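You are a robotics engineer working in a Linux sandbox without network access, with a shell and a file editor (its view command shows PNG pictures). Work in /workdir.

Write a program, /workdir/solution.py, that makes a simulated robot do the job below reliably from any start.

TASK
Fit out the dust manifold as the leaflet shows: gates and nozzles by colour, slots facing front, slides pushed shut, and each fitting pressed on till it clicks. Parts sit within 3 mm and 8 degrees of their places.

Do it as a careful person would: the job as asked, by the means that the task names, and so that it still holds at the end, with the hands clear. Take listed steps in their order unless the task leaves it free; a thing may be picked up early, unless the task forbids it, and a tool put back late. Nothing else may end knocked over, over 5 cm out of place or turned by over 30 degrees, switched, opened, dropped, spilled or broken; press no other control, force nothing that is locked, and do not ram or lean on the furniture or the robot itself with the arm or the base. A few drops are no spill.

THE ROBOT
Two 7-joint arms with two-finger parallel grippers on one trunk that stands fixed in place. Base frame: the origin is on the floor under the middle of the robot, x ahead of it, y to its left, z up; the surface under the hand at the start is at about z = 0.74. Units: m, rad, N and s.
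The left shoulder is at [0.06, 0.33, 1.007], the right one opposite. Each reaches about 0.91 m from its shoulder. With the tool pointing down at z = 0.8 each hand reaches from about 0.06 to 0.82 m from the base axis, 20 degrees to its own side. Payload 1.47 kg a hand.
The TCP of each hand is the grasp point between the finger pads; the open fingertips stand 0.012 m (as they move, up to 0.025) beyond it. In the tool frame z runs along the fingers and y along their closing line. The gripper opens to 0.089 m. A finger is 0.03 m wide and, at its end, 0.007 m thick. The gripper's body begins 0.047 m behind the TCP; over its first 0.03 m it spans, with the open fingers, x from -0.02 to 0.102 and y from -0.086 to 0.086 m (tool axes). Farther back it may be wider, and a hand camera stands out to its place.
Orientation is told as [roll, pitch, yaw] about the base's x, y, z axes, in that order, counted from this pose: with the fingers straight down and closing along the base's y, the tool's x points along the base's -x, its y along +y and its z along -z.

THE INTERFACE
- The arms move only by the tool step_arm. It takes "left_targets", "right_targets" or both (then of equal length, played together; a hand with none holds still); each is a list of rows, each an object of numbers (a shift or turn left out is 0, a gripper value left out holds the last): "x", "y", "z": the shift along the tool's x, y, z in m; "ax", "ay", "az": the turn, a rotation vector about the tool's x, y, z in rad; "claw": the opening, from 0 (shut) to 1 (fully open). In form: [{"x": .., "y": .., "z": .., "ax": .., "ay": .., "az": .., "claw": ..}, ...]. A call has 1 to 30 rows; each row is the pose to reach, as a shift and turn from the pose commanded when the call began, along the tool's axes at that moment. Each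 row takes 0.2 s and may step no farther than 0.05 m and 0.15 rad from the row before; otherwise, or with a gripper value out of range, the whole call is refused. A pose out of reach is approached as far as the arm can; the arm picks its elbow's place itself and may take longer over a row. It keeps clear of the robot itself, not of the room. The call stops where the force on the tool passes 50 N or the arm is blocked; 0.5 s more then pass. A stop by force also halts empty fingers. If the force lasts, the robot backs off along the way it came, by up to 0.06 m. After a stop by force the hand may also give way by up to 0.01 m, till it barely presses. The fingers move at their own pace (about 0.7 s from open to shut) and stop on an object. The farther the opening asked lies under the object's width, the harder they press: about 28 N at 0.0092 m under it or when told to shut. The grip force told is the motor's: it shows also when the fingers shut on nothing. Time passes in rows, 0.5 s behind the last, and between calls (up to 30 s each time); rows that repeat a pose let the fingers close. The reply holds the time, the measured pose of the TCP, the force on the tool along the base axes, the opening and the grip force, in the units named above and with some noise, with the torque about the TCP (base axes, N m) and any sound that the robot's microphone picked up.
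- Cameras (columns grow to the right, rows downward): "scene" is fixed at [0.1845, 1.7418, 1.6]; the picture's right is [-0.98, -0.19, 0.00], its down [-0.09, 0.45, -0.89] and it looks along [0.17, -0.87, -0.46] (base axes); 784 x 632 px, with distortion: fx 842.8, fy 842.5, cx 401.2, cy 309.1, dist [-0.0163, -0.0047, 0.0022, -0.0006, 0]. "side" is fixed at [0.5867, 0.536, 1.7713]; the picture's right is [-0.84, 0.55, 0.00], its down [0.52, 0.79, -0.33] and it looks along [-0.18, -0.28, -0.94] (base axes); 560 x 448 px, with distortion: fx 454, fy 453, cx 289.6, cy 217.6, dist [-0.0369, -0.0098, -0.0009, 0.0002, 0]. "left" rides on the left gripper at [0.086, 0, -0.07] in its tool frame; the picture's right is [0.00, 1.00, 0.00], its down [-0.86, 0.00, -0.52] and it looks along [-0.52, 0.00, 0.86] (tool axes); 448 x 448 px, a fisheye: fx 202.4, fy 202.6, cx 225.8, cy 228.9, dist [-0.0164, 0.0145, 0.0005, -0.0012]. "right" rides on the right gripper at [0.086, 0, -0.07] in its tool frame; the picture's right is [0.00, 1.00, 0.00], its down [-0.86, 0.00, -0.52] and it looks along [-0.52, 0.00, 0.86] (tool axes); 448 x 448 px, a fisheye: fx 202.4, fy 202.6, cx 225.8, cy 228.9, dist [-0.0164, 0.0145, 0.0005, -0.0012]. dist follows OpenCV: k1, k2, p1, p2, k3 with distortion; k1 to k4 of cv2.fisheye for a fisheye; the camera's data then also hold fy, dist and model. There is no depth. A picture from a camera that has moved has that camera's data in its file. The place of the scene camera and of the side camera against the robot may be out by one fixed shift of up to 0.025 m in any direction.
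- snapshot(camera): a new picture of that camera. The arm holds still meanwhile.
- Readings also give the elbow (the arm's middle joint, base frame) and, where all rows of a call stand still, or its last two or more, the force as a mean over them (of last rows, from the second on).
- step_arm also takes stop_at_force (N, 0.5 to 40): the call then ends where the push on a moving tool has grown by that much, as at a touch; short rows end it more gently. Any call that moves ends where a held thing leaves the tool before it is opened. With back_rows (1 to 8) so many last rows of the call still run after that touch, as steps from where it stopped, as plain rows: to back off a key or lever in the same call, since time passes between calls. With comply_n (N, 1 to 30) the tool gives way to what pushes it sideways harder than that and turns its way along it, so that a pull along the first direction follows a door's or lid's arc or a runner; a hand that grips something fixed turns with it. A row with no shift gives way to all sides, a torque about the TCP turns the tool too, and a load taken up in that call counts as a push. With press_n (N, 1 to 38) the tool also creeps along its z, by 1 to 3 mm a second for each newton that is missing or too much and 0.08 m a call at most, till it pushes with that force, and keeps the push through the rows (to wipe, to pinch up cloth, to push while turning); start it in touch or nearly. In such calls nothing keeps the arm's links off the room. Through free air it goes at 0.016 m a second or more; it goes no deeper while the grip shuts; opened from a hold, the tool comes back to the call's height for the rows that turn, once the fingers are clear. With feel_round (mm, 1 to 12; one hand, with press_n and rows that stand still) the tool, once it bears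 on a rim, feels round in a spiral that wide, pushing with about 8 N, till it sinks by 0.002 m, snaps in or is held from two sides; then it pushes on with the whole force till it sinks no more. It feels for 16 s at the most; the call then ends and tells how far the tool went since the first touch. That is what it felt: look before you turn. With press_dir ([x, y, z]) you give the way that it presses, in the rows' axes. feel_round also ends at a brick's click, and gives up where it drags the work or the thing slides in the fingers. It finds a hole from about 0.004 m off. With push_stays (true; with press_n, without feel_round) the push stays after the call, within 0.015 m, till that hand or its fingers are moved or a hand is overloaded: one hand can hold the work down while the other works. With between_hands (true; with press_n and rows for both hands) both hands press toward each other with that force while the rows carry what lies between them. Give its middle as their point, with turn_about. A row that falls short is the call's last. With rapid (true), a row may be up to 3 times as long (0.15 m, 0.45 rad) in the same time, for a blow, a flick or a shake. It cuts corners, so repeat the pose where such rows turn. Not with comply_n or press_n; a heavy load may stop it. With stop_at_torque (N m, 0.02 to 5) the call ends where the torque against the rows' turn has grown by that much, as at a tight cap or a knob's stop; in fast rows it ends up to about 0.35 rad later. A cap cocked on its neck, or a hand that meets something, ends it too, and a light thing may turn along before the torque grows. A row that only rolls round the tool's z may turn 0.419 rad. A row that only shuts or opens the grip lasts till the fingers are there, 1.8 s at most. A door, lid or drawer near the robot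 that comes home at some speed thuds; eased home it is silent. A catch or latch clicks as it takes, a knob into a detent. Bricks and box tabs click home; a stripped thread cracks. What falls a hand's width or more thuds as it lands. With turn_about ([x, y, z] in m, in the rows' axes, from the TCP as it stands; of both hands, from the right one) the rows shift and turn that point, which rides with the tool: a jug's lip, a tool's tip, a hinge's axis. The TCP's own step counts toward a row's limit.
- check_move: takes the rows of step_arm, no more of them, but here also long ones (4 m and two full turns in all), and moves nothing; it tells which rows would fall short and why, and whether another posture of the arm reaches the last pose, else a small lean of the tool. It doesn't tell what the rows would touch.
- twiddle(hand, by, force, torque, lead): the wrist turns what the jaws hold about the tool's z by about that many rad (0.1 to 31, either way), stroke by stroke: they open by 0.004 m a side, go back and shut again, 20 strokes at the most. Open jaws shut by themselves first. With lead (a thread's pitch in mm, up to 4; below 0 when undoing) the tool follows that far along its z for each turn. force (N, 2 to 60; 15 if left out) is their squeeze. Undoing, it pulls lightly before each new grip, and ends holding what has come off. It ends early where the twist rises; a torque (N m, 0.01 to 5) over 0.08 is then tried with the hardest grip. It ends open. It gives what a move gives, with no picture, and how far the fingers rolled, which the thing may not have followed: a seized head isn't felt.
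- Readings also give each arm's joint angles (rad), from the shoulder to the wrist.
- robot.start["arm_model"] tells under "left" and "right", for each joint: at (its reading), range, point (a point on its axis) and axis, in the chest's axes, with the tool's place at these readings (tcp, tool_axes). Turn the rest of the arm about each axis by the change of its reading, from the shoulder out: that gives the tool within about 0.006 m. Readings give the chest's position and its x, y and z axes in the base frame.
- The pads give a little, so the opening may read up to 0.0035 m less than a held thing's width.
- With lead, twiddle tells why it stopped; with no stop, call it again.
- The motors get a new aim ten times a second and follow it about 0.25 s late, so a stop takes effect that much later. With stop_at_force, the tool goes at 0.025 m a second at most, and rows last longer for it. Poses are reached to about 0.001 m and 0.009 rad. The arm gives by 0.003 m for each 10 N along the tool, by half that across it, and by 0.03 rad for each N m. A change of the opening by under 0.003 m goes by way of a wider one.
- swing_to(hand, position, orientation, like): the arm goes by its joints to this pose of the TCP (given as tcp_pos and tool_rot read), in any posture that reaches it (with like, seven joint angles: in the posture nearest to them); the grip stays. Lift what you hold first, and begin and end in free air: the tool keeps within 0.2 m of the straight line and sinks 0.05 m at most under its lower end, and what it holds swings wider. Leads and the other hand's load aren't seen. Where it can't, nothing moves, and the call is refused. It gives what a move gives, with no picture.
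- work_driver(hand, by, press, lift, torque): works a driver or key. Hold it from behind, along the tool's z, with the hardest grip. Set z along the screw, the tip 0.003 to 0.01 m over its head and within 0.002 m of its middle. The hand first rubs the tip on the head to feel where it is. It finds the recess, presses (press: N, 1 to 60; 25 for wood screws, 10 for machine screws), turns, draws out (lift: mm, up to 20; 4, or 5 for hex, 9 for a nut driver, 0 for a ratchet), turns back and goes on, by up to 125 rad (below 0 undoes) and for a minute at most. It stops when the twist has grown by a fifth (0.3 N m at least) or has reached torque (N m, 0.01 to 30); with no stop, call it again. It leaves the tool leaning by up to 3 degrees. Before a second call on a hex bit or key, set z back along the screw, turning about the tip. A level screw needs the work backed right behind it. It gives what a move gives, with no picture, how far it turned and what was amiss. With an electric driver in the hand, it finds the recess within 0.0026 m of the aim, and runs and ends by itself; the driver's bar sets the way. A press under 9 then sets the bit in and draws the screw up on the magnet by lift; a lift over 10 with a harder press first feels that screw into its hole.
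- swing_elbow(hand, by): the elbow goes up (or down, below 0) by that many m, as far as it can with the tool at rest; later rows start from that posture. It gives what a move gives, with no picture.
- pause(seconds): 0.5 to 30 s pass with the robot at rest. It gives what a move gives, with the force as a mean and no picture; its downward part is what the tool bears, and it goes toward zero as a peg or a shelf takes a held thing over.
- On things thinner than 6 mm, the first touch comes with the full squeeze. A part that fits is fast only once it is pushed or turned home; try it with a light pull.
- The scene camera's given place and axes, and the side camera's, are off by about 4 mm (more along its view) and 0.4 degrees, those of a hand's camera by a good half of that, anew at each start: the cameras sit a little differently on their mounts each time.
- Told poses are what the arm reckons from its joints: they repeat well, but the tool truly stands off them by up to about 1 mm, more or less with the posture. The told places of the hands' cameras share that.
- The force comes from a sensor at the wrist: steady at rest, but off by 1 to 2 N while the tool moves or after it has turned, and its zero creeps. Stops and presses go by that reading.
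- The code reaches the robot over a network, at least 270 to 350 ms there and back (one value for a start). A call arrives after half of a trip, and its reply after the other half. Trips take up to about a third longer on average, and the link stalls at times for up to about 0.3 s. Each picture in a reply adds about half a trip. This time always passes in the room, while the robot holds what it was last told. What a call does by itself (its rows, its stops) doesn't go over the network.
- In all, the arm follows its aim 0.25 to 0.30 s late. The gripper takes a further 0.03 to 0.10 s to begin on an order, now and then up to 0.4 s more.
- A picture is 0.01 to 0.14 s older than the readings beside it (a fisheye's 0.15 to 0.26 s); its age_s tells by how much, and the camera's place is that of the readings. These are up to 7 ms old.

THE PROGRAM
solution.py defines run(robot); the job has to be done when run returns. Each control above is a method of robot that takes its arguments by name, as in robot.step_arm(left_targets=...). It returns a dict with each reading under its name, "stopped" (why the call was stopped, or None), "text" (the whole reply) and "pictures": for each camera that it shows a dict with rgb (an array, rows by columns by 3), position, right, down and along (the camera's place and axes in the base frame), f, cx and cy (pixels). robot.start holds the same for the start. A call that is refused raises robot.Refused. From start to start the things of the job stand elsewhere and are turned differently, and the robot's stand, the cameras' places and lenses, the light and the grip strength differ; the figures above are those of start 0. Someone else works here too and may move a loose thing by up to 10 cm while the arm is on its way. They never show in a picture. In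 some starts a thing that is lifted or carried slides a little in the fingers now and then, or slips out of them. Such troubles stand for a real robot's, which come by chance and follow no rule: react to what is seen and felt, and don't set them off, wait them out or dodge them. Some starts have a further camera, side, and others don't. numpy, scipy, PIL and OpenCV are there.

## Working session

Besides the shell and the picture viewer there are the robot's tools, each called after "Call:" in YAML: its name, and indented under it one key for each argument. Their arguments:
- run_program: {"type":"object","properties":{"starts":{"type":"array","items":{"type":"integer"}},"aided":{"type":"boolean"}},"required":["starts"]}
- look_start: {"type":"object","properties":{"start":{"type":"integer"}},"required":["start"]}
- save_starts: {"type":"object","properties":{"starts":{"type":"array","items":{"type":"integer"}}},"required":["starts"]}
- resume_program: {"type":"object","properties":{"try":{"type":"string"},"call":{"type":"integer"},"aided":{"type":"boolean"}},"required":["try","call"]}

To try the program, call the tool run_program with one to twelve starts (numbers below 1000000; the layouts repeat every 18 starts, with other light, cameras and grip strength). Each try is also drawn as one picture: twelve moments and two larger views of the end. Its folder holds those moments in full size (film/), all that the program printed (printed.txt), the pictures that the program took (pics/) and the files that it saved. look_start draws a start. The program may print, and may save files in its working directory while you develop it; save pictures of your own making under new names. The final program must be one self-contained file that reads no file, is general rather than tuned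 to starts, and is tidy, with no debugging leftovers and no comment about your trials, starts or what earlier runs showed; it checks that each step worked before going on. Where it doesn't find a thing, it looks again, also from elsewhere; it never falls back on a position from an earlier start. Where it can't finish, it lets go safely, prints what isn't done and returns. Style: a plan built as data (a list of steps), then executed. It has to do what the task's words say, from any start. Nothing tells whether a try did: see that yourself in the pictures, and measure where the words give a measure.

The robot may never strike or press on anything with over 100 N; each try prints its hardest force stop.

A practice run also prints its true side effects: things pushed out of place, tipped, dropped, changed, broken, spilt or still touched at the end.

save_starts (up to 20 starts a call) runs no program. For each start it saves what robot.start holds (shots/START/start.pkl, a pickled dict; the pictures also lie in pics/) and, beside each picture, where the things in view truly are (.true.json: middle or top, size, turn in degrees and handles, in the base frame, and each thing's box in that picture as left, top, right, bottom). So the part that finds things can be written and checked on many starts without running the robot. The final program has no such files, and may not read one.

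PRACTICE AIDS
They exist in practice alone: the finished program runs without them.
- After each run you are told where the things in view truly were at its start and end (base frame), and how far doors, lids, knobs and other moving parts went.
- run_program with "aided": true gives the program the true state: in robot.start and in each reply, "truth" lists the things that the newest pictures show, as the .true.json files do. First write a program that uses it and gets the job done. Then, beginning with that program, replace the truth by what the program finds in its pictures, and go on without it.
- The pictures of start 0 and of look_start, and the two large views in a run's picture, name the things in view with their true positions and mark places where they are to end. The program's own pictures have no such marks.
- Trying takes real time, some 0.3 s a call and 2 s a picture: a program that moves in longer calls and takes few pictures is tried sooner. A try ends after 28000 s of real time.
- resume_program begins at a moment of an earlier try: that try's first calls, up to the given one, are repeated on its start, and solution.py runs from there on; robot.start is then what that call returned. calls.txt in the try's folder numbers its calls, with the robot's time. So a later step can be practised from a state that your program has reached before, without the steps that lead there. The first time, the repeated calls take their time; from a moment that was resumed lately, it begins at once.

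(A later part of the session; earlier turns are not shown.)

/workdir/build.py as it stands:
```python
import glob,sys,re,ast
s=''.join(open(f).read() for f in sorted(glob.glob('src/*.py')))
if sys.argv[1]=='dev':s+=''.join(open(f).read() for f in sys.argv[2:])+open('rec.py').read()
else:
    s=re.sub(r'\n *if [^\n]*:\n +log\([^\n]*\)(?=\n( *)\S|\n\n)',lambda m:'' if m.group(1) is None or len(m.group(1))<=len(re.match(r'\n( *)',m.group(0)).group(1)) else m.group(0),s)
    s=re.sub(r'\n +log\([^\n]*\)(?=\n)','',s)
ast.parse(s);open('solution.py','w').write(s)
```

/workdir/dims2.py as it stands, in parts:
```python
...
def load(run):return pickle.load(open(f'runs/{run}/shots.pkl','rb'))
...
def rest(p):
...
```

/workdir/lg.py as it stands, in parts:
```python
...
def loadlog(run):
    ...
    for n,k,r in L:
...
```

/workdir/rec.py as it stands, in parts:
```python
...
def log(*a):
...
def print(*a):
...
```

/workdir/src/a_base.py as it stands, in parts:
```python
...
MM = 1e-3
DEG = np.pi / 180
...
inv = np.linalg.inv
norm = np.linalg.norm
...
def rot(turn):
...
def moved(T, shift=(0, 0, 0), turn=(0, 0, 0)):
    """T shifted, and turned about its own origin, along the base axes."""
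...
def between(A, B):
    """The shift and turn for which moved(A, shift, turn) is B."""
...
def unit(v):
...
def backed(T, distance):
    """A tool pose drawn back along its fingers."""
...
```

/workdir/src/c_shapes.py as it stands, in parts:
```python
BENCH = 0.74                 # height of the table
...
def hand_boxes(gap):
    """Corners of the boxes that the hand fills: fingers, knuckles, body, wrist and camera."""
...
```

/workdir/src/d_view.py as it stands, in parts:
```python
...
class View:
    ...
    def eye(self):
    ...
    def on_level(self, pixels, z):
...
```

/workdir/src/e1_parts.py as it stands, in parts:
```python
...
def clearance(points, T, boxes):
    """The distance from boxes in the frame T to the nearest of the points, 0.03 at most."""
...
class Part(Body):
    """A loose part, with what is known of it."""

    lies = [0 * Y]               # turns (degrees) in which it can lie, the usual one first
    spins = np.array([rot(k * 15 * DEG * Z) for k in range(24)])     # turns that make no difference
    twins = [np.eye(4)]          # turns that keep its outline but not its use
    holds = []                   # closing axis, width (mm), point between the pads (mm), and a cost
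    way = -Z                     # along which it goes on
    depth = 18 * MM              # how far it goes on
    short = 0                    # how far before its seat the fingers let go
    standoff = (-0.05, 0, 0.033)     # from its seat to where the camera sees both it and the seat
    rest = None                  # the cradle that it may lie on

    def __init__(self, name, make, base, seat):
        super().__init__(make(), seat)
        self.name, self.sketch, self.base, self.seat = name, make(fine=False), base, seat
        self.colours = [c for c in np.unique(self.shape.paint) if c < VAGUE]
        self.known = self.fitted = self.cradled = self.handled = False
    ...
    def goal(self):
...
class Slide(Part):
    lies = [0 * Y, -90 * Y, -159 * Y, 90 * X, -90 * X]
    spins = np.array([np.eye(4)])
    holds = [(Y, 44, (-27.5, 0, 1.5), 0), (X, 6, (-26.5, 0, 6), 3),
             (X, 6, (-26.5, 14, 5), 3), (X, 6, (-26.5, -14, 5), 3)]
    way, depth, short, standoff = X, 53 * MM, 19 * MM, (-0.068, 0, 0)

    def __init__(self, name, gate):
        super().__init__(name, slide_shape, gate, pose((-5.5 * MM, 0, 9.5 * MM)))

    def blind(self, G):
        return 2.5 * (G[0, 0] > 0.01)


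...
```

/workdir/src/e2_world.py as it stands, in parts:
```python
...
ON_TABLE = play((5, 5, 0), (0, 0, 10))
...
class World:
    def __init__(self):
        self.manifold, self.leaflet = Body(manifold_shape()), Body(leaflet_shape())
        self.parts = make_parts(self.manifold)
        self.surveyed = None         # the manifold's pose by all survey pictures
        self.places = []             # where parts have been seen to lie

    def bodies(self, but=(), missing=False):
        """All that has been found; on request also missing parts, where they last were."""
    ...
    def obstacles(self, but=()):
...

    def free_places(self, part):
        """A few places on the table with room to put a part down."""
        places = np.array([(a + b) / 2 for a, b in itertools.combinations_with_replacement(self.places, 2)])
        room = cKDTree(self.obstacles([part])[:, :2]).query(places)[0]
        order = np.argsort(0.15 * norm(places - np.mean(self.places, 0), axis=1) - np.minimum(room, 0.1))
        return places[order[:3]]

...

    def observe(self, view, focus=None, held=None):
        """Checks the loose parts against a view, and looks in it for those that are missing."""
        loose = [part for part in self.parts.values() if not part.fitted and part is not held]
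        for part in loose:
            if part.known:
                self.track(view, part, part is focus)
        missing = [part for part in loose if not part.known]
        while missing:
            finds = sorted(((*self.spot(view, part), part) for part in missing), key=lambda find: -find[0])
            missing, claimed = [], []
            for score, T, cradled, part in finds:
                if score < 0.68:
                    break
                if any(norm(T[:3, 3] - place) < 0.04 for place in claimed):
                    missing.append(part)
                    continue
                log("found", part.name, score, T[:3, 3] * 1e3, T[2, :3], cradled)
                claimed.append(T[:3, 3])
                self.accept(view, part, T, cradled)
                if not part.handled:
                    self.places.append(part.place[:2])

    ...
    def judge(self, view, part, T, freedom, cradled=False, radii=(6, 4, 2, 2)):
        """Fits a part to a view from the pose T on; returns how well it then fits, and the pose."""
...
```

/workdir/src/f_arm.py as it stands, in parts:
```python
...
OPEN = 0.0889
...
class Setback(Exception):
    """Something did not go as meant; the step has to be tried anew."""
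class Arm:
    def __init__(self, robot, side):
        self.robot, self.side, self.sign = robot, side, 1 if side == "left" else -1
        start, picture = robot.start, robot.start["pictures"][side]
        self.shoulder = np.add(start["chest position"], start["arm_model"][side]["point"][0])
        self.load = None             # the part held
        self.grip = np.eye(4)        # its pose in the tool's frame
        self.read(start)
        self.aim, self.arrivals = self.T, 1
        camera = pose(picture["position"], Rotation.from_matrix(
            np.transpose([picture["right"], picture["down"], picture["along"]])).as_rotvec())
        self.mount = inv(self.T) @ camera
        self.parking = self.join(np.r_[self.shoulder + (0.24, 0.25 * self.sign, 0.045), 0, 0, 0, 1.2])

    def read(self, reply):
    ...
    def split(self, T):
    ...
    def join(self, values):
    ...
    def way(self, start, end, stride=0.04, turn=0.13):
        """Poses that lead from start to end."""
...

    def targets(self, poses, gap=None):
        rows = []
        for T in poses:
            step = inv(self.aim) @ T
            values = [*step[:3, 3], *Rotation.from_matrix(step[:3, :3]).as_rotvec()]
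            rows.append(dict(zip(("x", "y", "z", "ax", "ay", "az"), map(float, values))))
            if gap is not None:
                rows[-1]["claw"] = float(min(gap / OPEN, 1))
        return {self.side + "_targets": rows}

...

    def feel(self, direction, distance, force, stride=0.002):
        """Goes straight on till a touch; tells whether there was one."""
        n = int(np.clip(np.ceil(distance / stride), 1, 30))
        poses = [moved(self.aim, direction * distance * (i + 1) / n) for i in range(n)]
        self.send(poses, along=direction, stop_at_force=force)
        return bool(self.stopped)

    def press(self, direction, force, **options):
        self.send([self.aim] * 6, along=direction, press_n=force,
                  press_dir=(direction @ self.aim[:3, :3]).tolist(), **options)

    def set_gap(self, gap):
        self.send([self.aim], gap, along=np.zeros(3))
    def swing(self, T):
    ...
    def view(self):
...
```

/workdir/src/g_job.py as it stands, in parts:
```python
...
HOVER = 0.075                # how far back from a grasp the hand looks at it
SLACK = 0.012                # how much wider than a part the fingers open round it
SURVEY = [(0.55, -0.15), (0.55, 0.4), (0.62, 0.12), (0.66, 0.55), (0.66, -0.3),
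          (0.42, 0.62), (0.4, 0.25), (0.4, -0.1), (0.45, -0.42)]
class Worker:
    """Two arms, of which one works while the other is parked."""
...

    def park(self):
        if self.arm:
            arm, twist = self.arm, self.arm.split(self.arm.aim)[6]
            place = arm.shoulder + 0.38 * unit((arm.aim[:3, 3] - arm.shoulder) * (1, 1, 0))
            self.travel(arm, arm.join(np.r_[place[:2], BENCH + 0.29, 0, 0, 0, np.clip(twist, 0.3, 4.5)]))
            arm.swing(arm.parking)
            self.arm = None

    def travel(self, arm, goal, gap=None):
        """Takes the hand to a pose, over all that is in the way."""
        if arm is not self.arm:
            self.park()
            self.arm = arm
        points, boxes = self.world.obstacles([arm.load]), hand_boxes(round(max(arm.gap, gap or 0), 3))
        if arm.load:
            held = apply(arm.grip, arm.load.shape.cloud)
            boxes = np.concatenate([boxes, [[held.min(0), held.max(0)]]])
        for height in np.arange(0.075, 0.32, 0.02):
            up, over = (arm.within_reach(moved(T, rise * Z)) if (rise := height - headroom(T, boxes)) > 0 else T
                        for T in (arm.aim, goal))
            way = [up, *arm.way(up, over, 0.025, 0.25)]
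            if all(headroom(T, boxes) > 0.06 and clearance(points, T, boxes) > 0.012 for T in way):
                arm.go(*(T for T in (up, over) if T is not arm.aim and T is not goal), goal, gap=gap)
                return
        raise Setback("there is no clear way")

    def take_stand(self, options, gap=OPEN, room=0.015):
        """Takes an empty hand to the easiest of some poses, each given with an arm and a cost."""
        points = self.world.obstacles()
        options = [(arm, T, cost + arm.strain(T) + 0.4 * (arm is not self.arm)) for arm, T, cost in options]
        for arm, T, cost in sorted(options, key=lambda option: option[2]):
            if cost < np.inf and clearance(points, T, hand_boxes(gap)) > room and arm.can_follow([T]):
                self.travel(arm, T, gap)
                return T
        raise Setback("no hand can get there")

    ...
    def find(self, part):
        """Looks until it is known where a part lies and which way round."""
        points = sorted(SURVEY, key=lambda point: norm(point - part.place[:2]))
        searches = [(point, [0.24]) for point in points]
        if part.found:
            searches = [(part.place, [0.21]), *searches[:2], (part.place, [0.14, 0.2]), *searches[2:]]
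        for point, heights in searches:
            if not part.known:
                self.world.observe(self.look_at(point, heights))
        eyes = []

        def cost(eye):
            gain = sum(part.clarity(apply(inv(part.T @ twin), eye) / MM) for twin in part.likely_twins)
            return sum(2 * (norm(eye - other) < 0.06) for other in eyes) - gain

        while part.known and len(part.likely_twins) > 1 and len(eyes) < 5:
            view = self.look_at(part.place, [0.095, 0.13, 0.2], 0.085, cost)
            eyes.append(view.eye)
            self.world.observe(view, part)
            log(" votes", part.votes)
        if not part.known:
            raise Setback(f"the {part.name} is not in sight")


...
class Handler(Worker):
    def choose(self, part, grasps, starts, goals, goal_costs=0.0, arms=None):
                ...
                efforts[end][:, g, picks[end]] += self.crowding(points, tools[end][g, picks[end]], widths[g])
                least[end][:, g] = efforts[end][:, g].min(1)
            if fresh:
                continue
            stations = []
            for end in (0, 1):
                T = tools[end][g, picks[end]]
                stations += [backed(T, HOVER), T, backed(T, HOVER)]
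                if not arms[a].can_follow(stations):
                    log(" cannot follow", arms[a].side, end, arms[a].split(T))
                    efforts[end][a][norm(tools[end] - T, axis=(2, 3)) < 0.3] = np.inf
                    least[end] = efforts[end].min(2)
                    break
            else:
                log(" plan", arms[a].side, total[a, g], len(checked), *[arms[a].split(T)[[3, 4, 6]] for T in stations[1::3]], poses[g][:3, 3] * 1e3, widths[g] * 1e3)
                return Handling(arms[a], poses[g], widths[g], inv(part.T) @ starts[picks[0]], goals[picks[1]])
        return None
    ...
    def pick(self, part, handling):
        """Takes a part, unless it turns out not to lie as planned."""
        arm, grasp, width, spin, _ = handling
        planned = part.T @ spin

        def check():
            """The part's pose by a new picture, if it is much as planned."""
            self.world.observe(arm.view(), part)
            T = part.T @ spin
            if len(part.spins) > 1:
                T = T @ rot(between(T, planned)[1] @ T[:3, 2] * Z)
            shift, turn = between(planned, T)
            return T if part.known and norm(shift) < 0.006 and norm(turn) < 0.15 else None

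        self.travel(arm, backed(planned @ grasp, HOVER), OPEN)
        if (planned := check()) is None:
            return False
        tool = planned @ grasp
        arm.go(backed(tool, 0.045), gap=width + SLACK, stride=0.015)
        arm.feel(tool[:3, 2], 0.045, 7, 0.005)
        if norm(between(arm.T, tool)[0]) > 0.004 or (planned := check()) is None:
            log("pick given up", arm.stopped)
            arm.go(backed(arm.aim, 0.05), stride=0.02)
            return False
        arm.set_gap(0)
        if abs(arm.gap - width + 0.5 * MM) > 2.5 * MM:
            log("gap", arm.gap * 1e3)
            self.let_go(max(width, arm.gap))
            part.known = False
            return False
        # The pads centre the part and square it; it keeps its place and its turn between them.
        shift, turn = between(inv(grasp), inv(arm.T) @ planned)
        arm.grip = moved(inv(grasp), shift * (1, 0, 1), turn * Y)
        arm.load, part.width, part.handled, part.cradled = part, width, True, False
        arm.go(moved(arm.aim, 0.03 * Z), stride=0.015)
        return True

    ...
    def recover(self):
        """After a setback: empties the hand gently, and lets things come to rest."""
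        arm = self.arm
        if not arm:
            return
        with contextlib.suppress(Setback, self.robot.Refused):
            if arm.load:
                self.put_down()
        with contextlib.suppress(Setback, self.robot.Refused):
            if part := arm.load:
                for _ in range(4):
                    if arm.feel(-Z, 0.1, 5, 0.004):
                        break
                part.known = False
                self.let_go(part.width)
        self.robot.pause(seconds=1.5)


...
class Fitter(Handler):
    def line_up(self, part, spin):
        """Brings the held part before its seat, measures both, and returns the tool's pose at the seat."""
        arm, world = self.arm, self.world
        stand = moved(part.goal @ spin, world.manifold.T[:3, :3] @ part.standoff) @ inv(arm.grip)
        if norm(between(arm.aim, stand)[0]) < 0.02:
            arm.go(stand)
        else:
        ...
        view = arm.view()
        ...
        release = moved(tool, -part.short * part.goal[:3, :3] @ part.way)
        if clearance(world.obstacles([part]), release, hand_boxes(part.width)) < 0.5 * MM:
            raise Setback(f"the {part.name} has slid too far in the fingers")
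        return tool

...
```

```bash
cd /workdir && awk '$1>=133 && $1<=226' runs/007_start1/dev.txt | cut -c1-130; python - <<'E'
from lg import *
L=loadlog('007_start1')
for i in (211,212,237,241,246,354,356):print(i,L[i][2]['text'][:330])
g=lambda L,i:cv2.resize(L[i][2]['pictures'][L[i][1]['camera']]['rgb'][100:350,100:350,::-1],None,fx=2,fy=2,interpolation=cv2.INTER_CUBIC)
ids=[i for i in range(134,200) if L[i][0]=='snapshot'];print(ids)
cv2.imwrite('v/a.png',np.hstack([g(L,140),g(L,144),g(L,198)]))
E
```

```text
133  manifold off [-0.22 0.6 -0.01]
133 SEATED blue gate 0.93 [0.03 -0.23 -0.5] [-0.03 -0.02 -0.37]
135  plan left 2.29 2 [0 -0 -0.31] [0 -0 0.21] [-27.5 0 15.1] 44.00
137  see red gate's slide 0.88 [1.5 1.6 0] 0.03
140  see red gate's slide 0.80 [-0.85 0.37 0] 0.06
144  manifold off [-0.34 -1.4 1.5]
144  held 0.61 [-0.05 0.06 -0.55] [0.02 0.46 -0.05]
144    slid? 0.76 [6.9 -0.07 -6.8] [0.2 0.08 -0.23]
144    slid? 0.75 [8.4 -0.14 -9.4] [0.26 -2.4 -0.08]
144    slid? 0.84 [0.35 0 4.9] [0.24 10.9 -0.17]
146  enter [52.9 -0.2 -0.04] [-0.12 0.19 -0.41] True
149  manifold off [-0.06 -1.2 1.3]
149  held 0.83 [-0.22 0.02 0.08] [0.01 -0.01 -0.02]
149    slid? 0.82 [-0.39 0.06 -0.22] [0.04 -0.89 -0.09]
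151  enter [52.7 -0.09 0.34] [-0.14 -0.08 0.14] True
154  manifold off [-0.18 -1.1 1.3]
154  held 0.86 [-0.1 0.04 0.13] [-0.04 0.06 -0.01]
154    slid? 0.86 [-0.52 0.1 0.54] [-0.08 0.1 -0.06]
156  enter [52.5 0.06 -0.28] [0.34 0.02 -0.25] True
159  manifold off [-0.32 -1.1 1.1]
159  held 0.84 [-0.08 -0.01 0.27] [0.07 0.34 -0.03]
159    slid? 0.84 [-0.7 -0.03 1.0] [0.11 0.63 -0.01]
161  enter [52.2 -0.07 0.53] [0.08 0.2 0.3] True
164  manifold off [-0.17 -1.3 1.1]
164  held 0.85 [-0.16 0.01 0] [-0.03 -0.3 0.03]
164    slid? 0.86 [-0.45 0.02 0.18] [-0.04 -0.49 0.04]
166  enter [52.3 -0.19 0.47] [0.02 0.21 -0.02] True
169  manifold off [-0.11 -1.1 1.4]
169  held 0.86 [-0.08 0.05 -0.04] [-0 -0.18 -0.05]
169    slid? 0.87 [-0.18 0.08 0] [-0.01 -0.28 -0.1]
171  enter [52.2 -0.07 0.1] [0.16 -0.13 -0.09] True
174  manifold off [0.02 -0.77 1.3]
174  held 0.88 [-0.05 0 0.08] [0.02 0.04 -0]
174    slid? 0.88 [-0.29 0 0.32] [0.06 0.07 0]
176  enter [46.0 0.26 -1.1] [0.02 0.01 0.14] False
184  pushed -0.42
187  manifold off [0.02 -1.3 0.43]
187 SEATED red gate's slide 0.81 [-0.42 -0.06 -0.62] [0.01 -0.11 -0.26]
189  plan left 0.31 2 [0 -0 0.9] [-0 -0 0.41] [-27.5 0 15.1] 44.00
191  see yellow gate's slide 0.87 [-0.51 0.58 0] 0.38
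194  see yellow gate's slide 0.77 [0.27 0.44 0] 0.10
198  manifold off [0.25 -0.34 0.84]
198  held 0.92 [-0.55 -0.07 -0.25] [0.01 -1.4 0.05]
198    slid? 0.97 [-1.9 -0.22 0.76] [0.08 -1.9 0.16]
200  enter [46.4 0.27 0.75] [-0.14 -0.24 0.29] False
207  pushed -0.27
210  manifold off [0.21 -0.2 0.19]
210 SEATED yellow gate's slide 0.75 [-0.01 0.15 -0.56] [-0.02 -0.12 0.22]
211  cannot follow left 0 [0.33 0.15 0.77 0 -0 0 0.17]
212  cannot follow right 0 [0.33 0.15 0.77 0 -0 0 1.5]
214  plan left 1.30 4 [0.14 0.32 0.13] [0 0.35 0.5] [-30.3 0 20.2] 44.00
216  see blue gate's slide 0.88 [-0.63 -0.7 0] -0.30
219  see blue gate's slide 0.80 [0.07 0.47 0] 0.22
223  manifold off [-0.21 -0.89 0.7]
223  held 0.85 [-0.18 -0.07 -0.4] [0.14 -1.3 -0.09]
223    slid? 0.90 [-0.06 -0.03 -0.66] [0.23 -1.9 -0.19]
225  enter [45.9 -1.0 -0.41] [0.04 -0.2 -0.04] False
211 left hand would fall short: row 1, 2, 3 (row 1: joint 1, 7 at its end (1 is at the shoulder); short by 0.041 m and 0.105 rad; another posture of the arm reaches the last pose)
212 right hand would fall short: row 2, 3, 4 (row 2: the arm would meet the other arm; short by 0.072 m and 0.105 rad; no clear posture reaches the last pose from here; it does with the tool turned by [0.244, 0.087, 0.0] rad about the base axes)
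237 left hand would fall short: row 1, 2, 3 (row 1: joint 1 at its end (1 is at the shoulder); short by 0.036 m and 0.035 rad; another posture of the arm reaches the last pose)
241 left hand would fall short: row 1, 2, 3 (row 1: joint 1 at its end (1 is at the shoulder); short by 0.036 m and 0.035 rad; another posture of the arm reaches the last pose)
246 left hand would fall short: row 2, 3, 4 (row 2: joint 1 at its end (1 is at the shoulder); short by 0.038 m and 0.262 rad; another posture of the arm reaches the last pose)
354 left hand would fall short: row 4 (row 4: the arm would meet the other arm; short by 0.036 m and 0.0 rad; another posture of the arm reaches the last pose)
356 right hand would fall short: row 3, 4, 5, 6 (row 3: joint 7 at its end (1 is at the shoulder); short by 0.009 m and 1.92 rad; another posture of the arm reaches the last pose)
[137, 140, 144, 149, 154, 159, 164, 169, 174, 187, 191, 194, 198]
```

View /workdir/v/a.png

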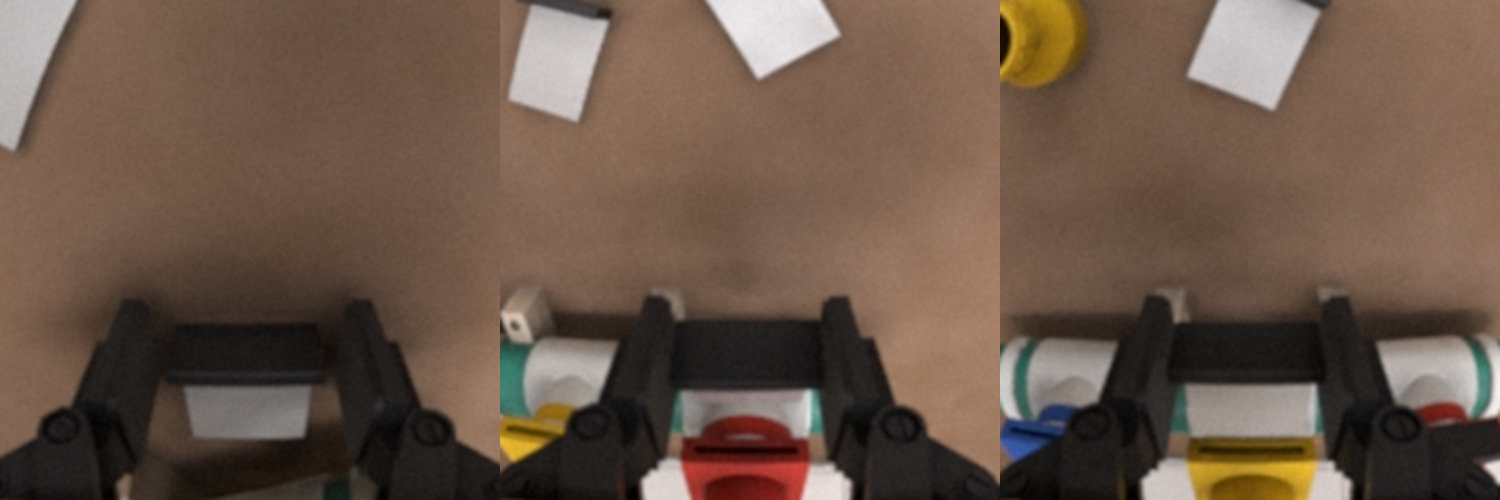

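```bash
cd /workdir && cat > ed.py <<'E'
def rep(f,a,b,n=1):
    f='src/'+f+'.py' if not f.endswith('.py') else f
    s=open(f).read();assert s.count(a)==n,(f,s.count(a),a[:60]);open(f,'w').write(s.replace(a,b))
def span(f,a,b,new):
    f='src/'+f+'.py';s=open(f).read();assert s.count(a)==1,(f,s.count(a),a);i=s.index(a);j=s.index(b,i+1) if b else len(s);open(f,'w').write(s[:i]+new+s[j:])
E
python - <<'E'
from ed import *
span('f_arm','    def targets(','    def feel(','''    def is_at(self, T, slack=1):
        shift, turn = between(T, self.T)
        return norm(shift) < 0.0035 * slack and norm(turn) < 0.035 * slack

    def targets(self, poses, gap=None, winding=False):
        """The rows for some poses; with winding, their turns run on past half a turn."""
        rows, last = [], np.zeros(3)
        for T in poses:
            shift, turn = between(np.eye(4), inv(self.aim) @ T)
            if winding:
                last = turn = min(turn, turn - 2 * np.pi * unit(turn), key=lambda option: norm(option - last))
            rows.append(dict(zip(("x", "y", "z", "ax", "ay", "az"), map(float, (*shift, *turn)))))
            if gap is not None:
                rows[-1]["claw"] = float(min(gap / OPEN, 1))
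        return {self.side + "_targets": rows}

    def can_follow(self, stations):
        poses = [self.aim]
        for T in stations:
            poses += self.way(poses[-1], T, 0.2, 0.6)
        return "fall short" not in self.robot.check_move(**self.targets(poses[1:31], winding=True))["text"]

    def send(self, poses, gap=None, along=None, **options):
        """One call of step_arm. A move by feel ends somewhere on its line along."""
        self.read(self.robot.step_arm(**self.targets(poses, gap), **options))
        shift, turn = between(poses[-1], self.T)
        # Rows count from the commanded pose, which is not told. The arm comes to rest
        # around it, so it is estimated as a running mean over the arrivals in free air.
        if "measured one" in str(self.stopped):
            self.aim, self.arrivals = self.T, 1
        elif along is not None:
            self.aim = moved(poses[-1], along * (shift @ along))
        else:
            self.arrivals = min(self.arrivals + 1, 6) if self.is_at(poses[-1]) else 1
            self.aim = moved(poses[-1], shift / self.arrivals, turn / self.arrivals)
        if self.load and self.gap < self.load.width - 0.005:
            part, self.load = self.load, None
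            part.known = False
            raise Setback(f"the {part.name} left the fingers")

    def go(self, *stations, gap=None, stride=0.04):
        poses = [self.aim]
        for T in stations:
            poses += self.way(poses[-1], T, stride) + [T]
        for i in range(1, len(poses), 30):
            end = poses[i:i + 30][-1]
            self.send(poses[i:i + 30], gap)
            if not self.stopped and not self.is_at(end) and self.is_at(end, 5):
                self.send(self.way(self.aim, end), gap)
            if self.stopped or not self.is_at(end, 1.5):
                raise Setback(f"the {self.side} arm did not get there: {self.stopped or 'it fell short'}")

''')
rep('f_arm','''                  press_dir=(direction @ self.aim[:3, :3]).tolist(), **options)
''','''                  press_dir=(direction @ self.aim[:3, :3]).tolist(), **options)
        self.arrivals = 0
''')
span('g_job','    def park(','        points, boxes = self.world.obstacles([arm.load])','''    def park(self):
        arm = self.arm
        if arm and not arm.is_at(arm.parking):
            place = arm.shoulder + 0.38 * unit((arm.aim[:3, 3] - arm.shoulder) * (1, 1, 0))
            twist = np.clip(arm.split(arm.aim)[6], 0.3, 4.5)
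            self.travel(arm, arm.join(np.r_[place[:2], BENCH + 0.29, 0, 0, 0, twist]))
            arm.swing(arm.parking)
        self.arm = None

    def use(self, arm):
        if arm is not self.arm:
            self.park()
            self.arm = arm
        return arm

    def travel(self, arm, goal, gap=None):
        """Takes the hand to a pose, over all that is in the way."""
        self.use(arm)
''')
rep('g_job','and arm.can_follow([T])','and self.use(arm).can_follow([T])')
rep('g_job','if not arms[a].can_follow(stations)','if not self.use(arms[a]).can_follow(stations)')
rep('g_job','''        points = sorted(SURVEY, key=lambda point: norm(point - part.place[:2]))
''','''        kin = [other.place for other in self.world.parts.values() if type(other) is type(part) and other.found]
        likely = part.place if part.found else np.mean([part.goal[:3, 3], *kin], 0)
        points = sorted(SURVEY, key=lambda point: norm(point - likely[:2]) - 1.5 * self.world.unseen(point))
''')
rep('e2_world','''        self.places = []             # where parts have been seen to lie
''','''        self.places = []             # where parts have been seen to lie
        self.looks = []              # where the middles of past pictures met the table
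''')
rep('e2_world','''    def free_places(self, part):''','''    def unseen(self, point):
        return min([0.25, *(norm(point - look) for look in self.looks)])

    def free_places(self, part):''')
rep('e2_world','''        loose = [part for part in self.parts.values() if not part.fitted and part is not held]
''','''        self.looks.append(view.on_level(view.centre, BENCH)[:2])
        loose = [part for part in self.parts.values() if not part.fitted]
''')
rep('e2_world','focus=None, held=None','focus=None')
span('g_job','        planned = part.T @ spin\n','        arm.set_gap(0)','''        planned = part.T @ spin

        def updated(T):
            """The planned pose by a new measurement, or None where that is too different."""
            T = T @ spin
            if len(part.spins) > 1:
                T = T @ rot(between(T, planned)[1] @ T[:3, 2] * Z)
            shift, turn = between(planned, T)
            return T if part.known and norm(shift) < 0.006 and norm(turn) < 0.15 else None

        self.travel(arm, backed(planned @ grasp, HOVER), OPEN)
        self.world.observe(arm.view(), part)
        if (planned := updated(part.T)) is None:
            return False
        tool = planned @ grasp
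        arm.go(backed(tool, 0.045), gap=width + SLACK, stride=0.015)
        arm.feel(tool[:3, 2], 0.045, 7, 0.005)
        score, T = self.world.judge(arm.view(), part, part.T, ON_TABLE / 5, part.cradled, (5, 3, 2))
        log(" at grasp", part.name, score, between(part.T, T)[0] * 1e3, between(part.T, T)[1][2] / DEG)
        if not arm.is_at(tool, 1.2) or score < 0.45 or (planned := updated(T)) is None:
            log("pick given up", arm.stopped)
            arm.go(backed(arm.aim, 0.05), stride=0.02)
            return False
''')
rep('g_job','''        if clearance(world.obstacles([part]), release, hand_boxes(part.width)) < 0.5 * MM:
''','''        if (norm(between(arm.first_grip, arm.grip)[1]) > part.sway
                or clearance(world.obstacles([part]), release, hand_boxes(part.width)) < 0.5 * MM):
''')
rep('g_job','        arm.grip = moved(inv(grasp)','        arm.grip = arm.first_grip = moved(inv(grasp)')
rep('f_arm','''        self.grip = np.eye(4)        # its pose in the tool's frame
''','''        self.grip = self.first_grip = np.eye(4)      # its pose in the tool's frame, now and as it was taken
''')
rep('e1_parts','''    short = 0                    # how far''','''    sway = 25 * DEG              # how far it may turn in the fingers and still be fitted
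    short = 0                    # how far''')
rep('e1_parts','way, depth, short, standoff = X, 53 * MM, 19 * MM, (-0.068, 0, 0)','way, depth, sway, short, standoff = X, 53 * MM, 6 * DEG, 19 * MM, (-0.068, 0, 0)')
rep('g_job','''        self.robot.pause(seconds=1.5)
''','''        with contextlib.suppress(Setback, self.robot.Refused):
            self.park()
''')
rep('g_job','empties the hand gently, and lets things come to rest','empties the hand gently and parks it')
open('rec.py','a').write('''_STATE={};_view=Arm.view;_init=Worker.__init__
def _i(s,r):
    global _W
    _W=s;_init(s,r)
def _v(a):
    v=_view(a);w=_W.world
    _STATE[len(_REC.log)-1]=dict(side=a.side,T=a.T,mount=a.mount,gap=a.gap,load=a.load and a.load.name,grip=a.grip,manifold=w.manifold.T,surveyed=w.surveyed,leaflet=w.leaflet.T,parts={n:(p.T,p.known,p.fitted,p.cradled,p.handled,p.rest and p.rest.T) for n,p in w.parts.items()})
    _pk.dump(_STATE,open('state.pkl','wb'));return v
Worker.__init__=_i;Arm.view=_v
''')
E
python build.py dev && python t8.py | tail -4
```

```text
found red gate 0.76 [630.04 234.34 765.  ] [0. 0. 1.] False
found yellow gate 0.72 [600.01 442.79 765.  ] [0. 0. 1.] False
found hose cuff 0.88 [ 706.65 -273.88  773.  ] [-1.  0.  0.] True
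t 14.721189737319946
Traceback (most recent call last):
  File "/workdir/t8.py", line 12, in <module>
    h=F.choose(p,p.grasps,p.T@p.spins,p.goal@pose(-p.short*p.way)@p.spins)
  File "src/g_job.py", line 180, in choose
    if not self.use(arms[a]).can_follow(stations):
           ~~~~~~~~~~~~~~~~~~~~~~~~~~~~^^^^^^^^^^
  File "src/f_arm.py", line 107, in can_follow
    return "fall short" not in self.robot.check_move(**self.targets(poses[1:31], winding=True))["text"]
                               ~~~~~~~~~~~~~~~~~~~~~~~~~~~~~~~~~~~~~~~~~~~~~~~~~~~~~~~~~~~~~~~~^^^^^^^^
TypeError: string indices must be integers, not 'str'
```

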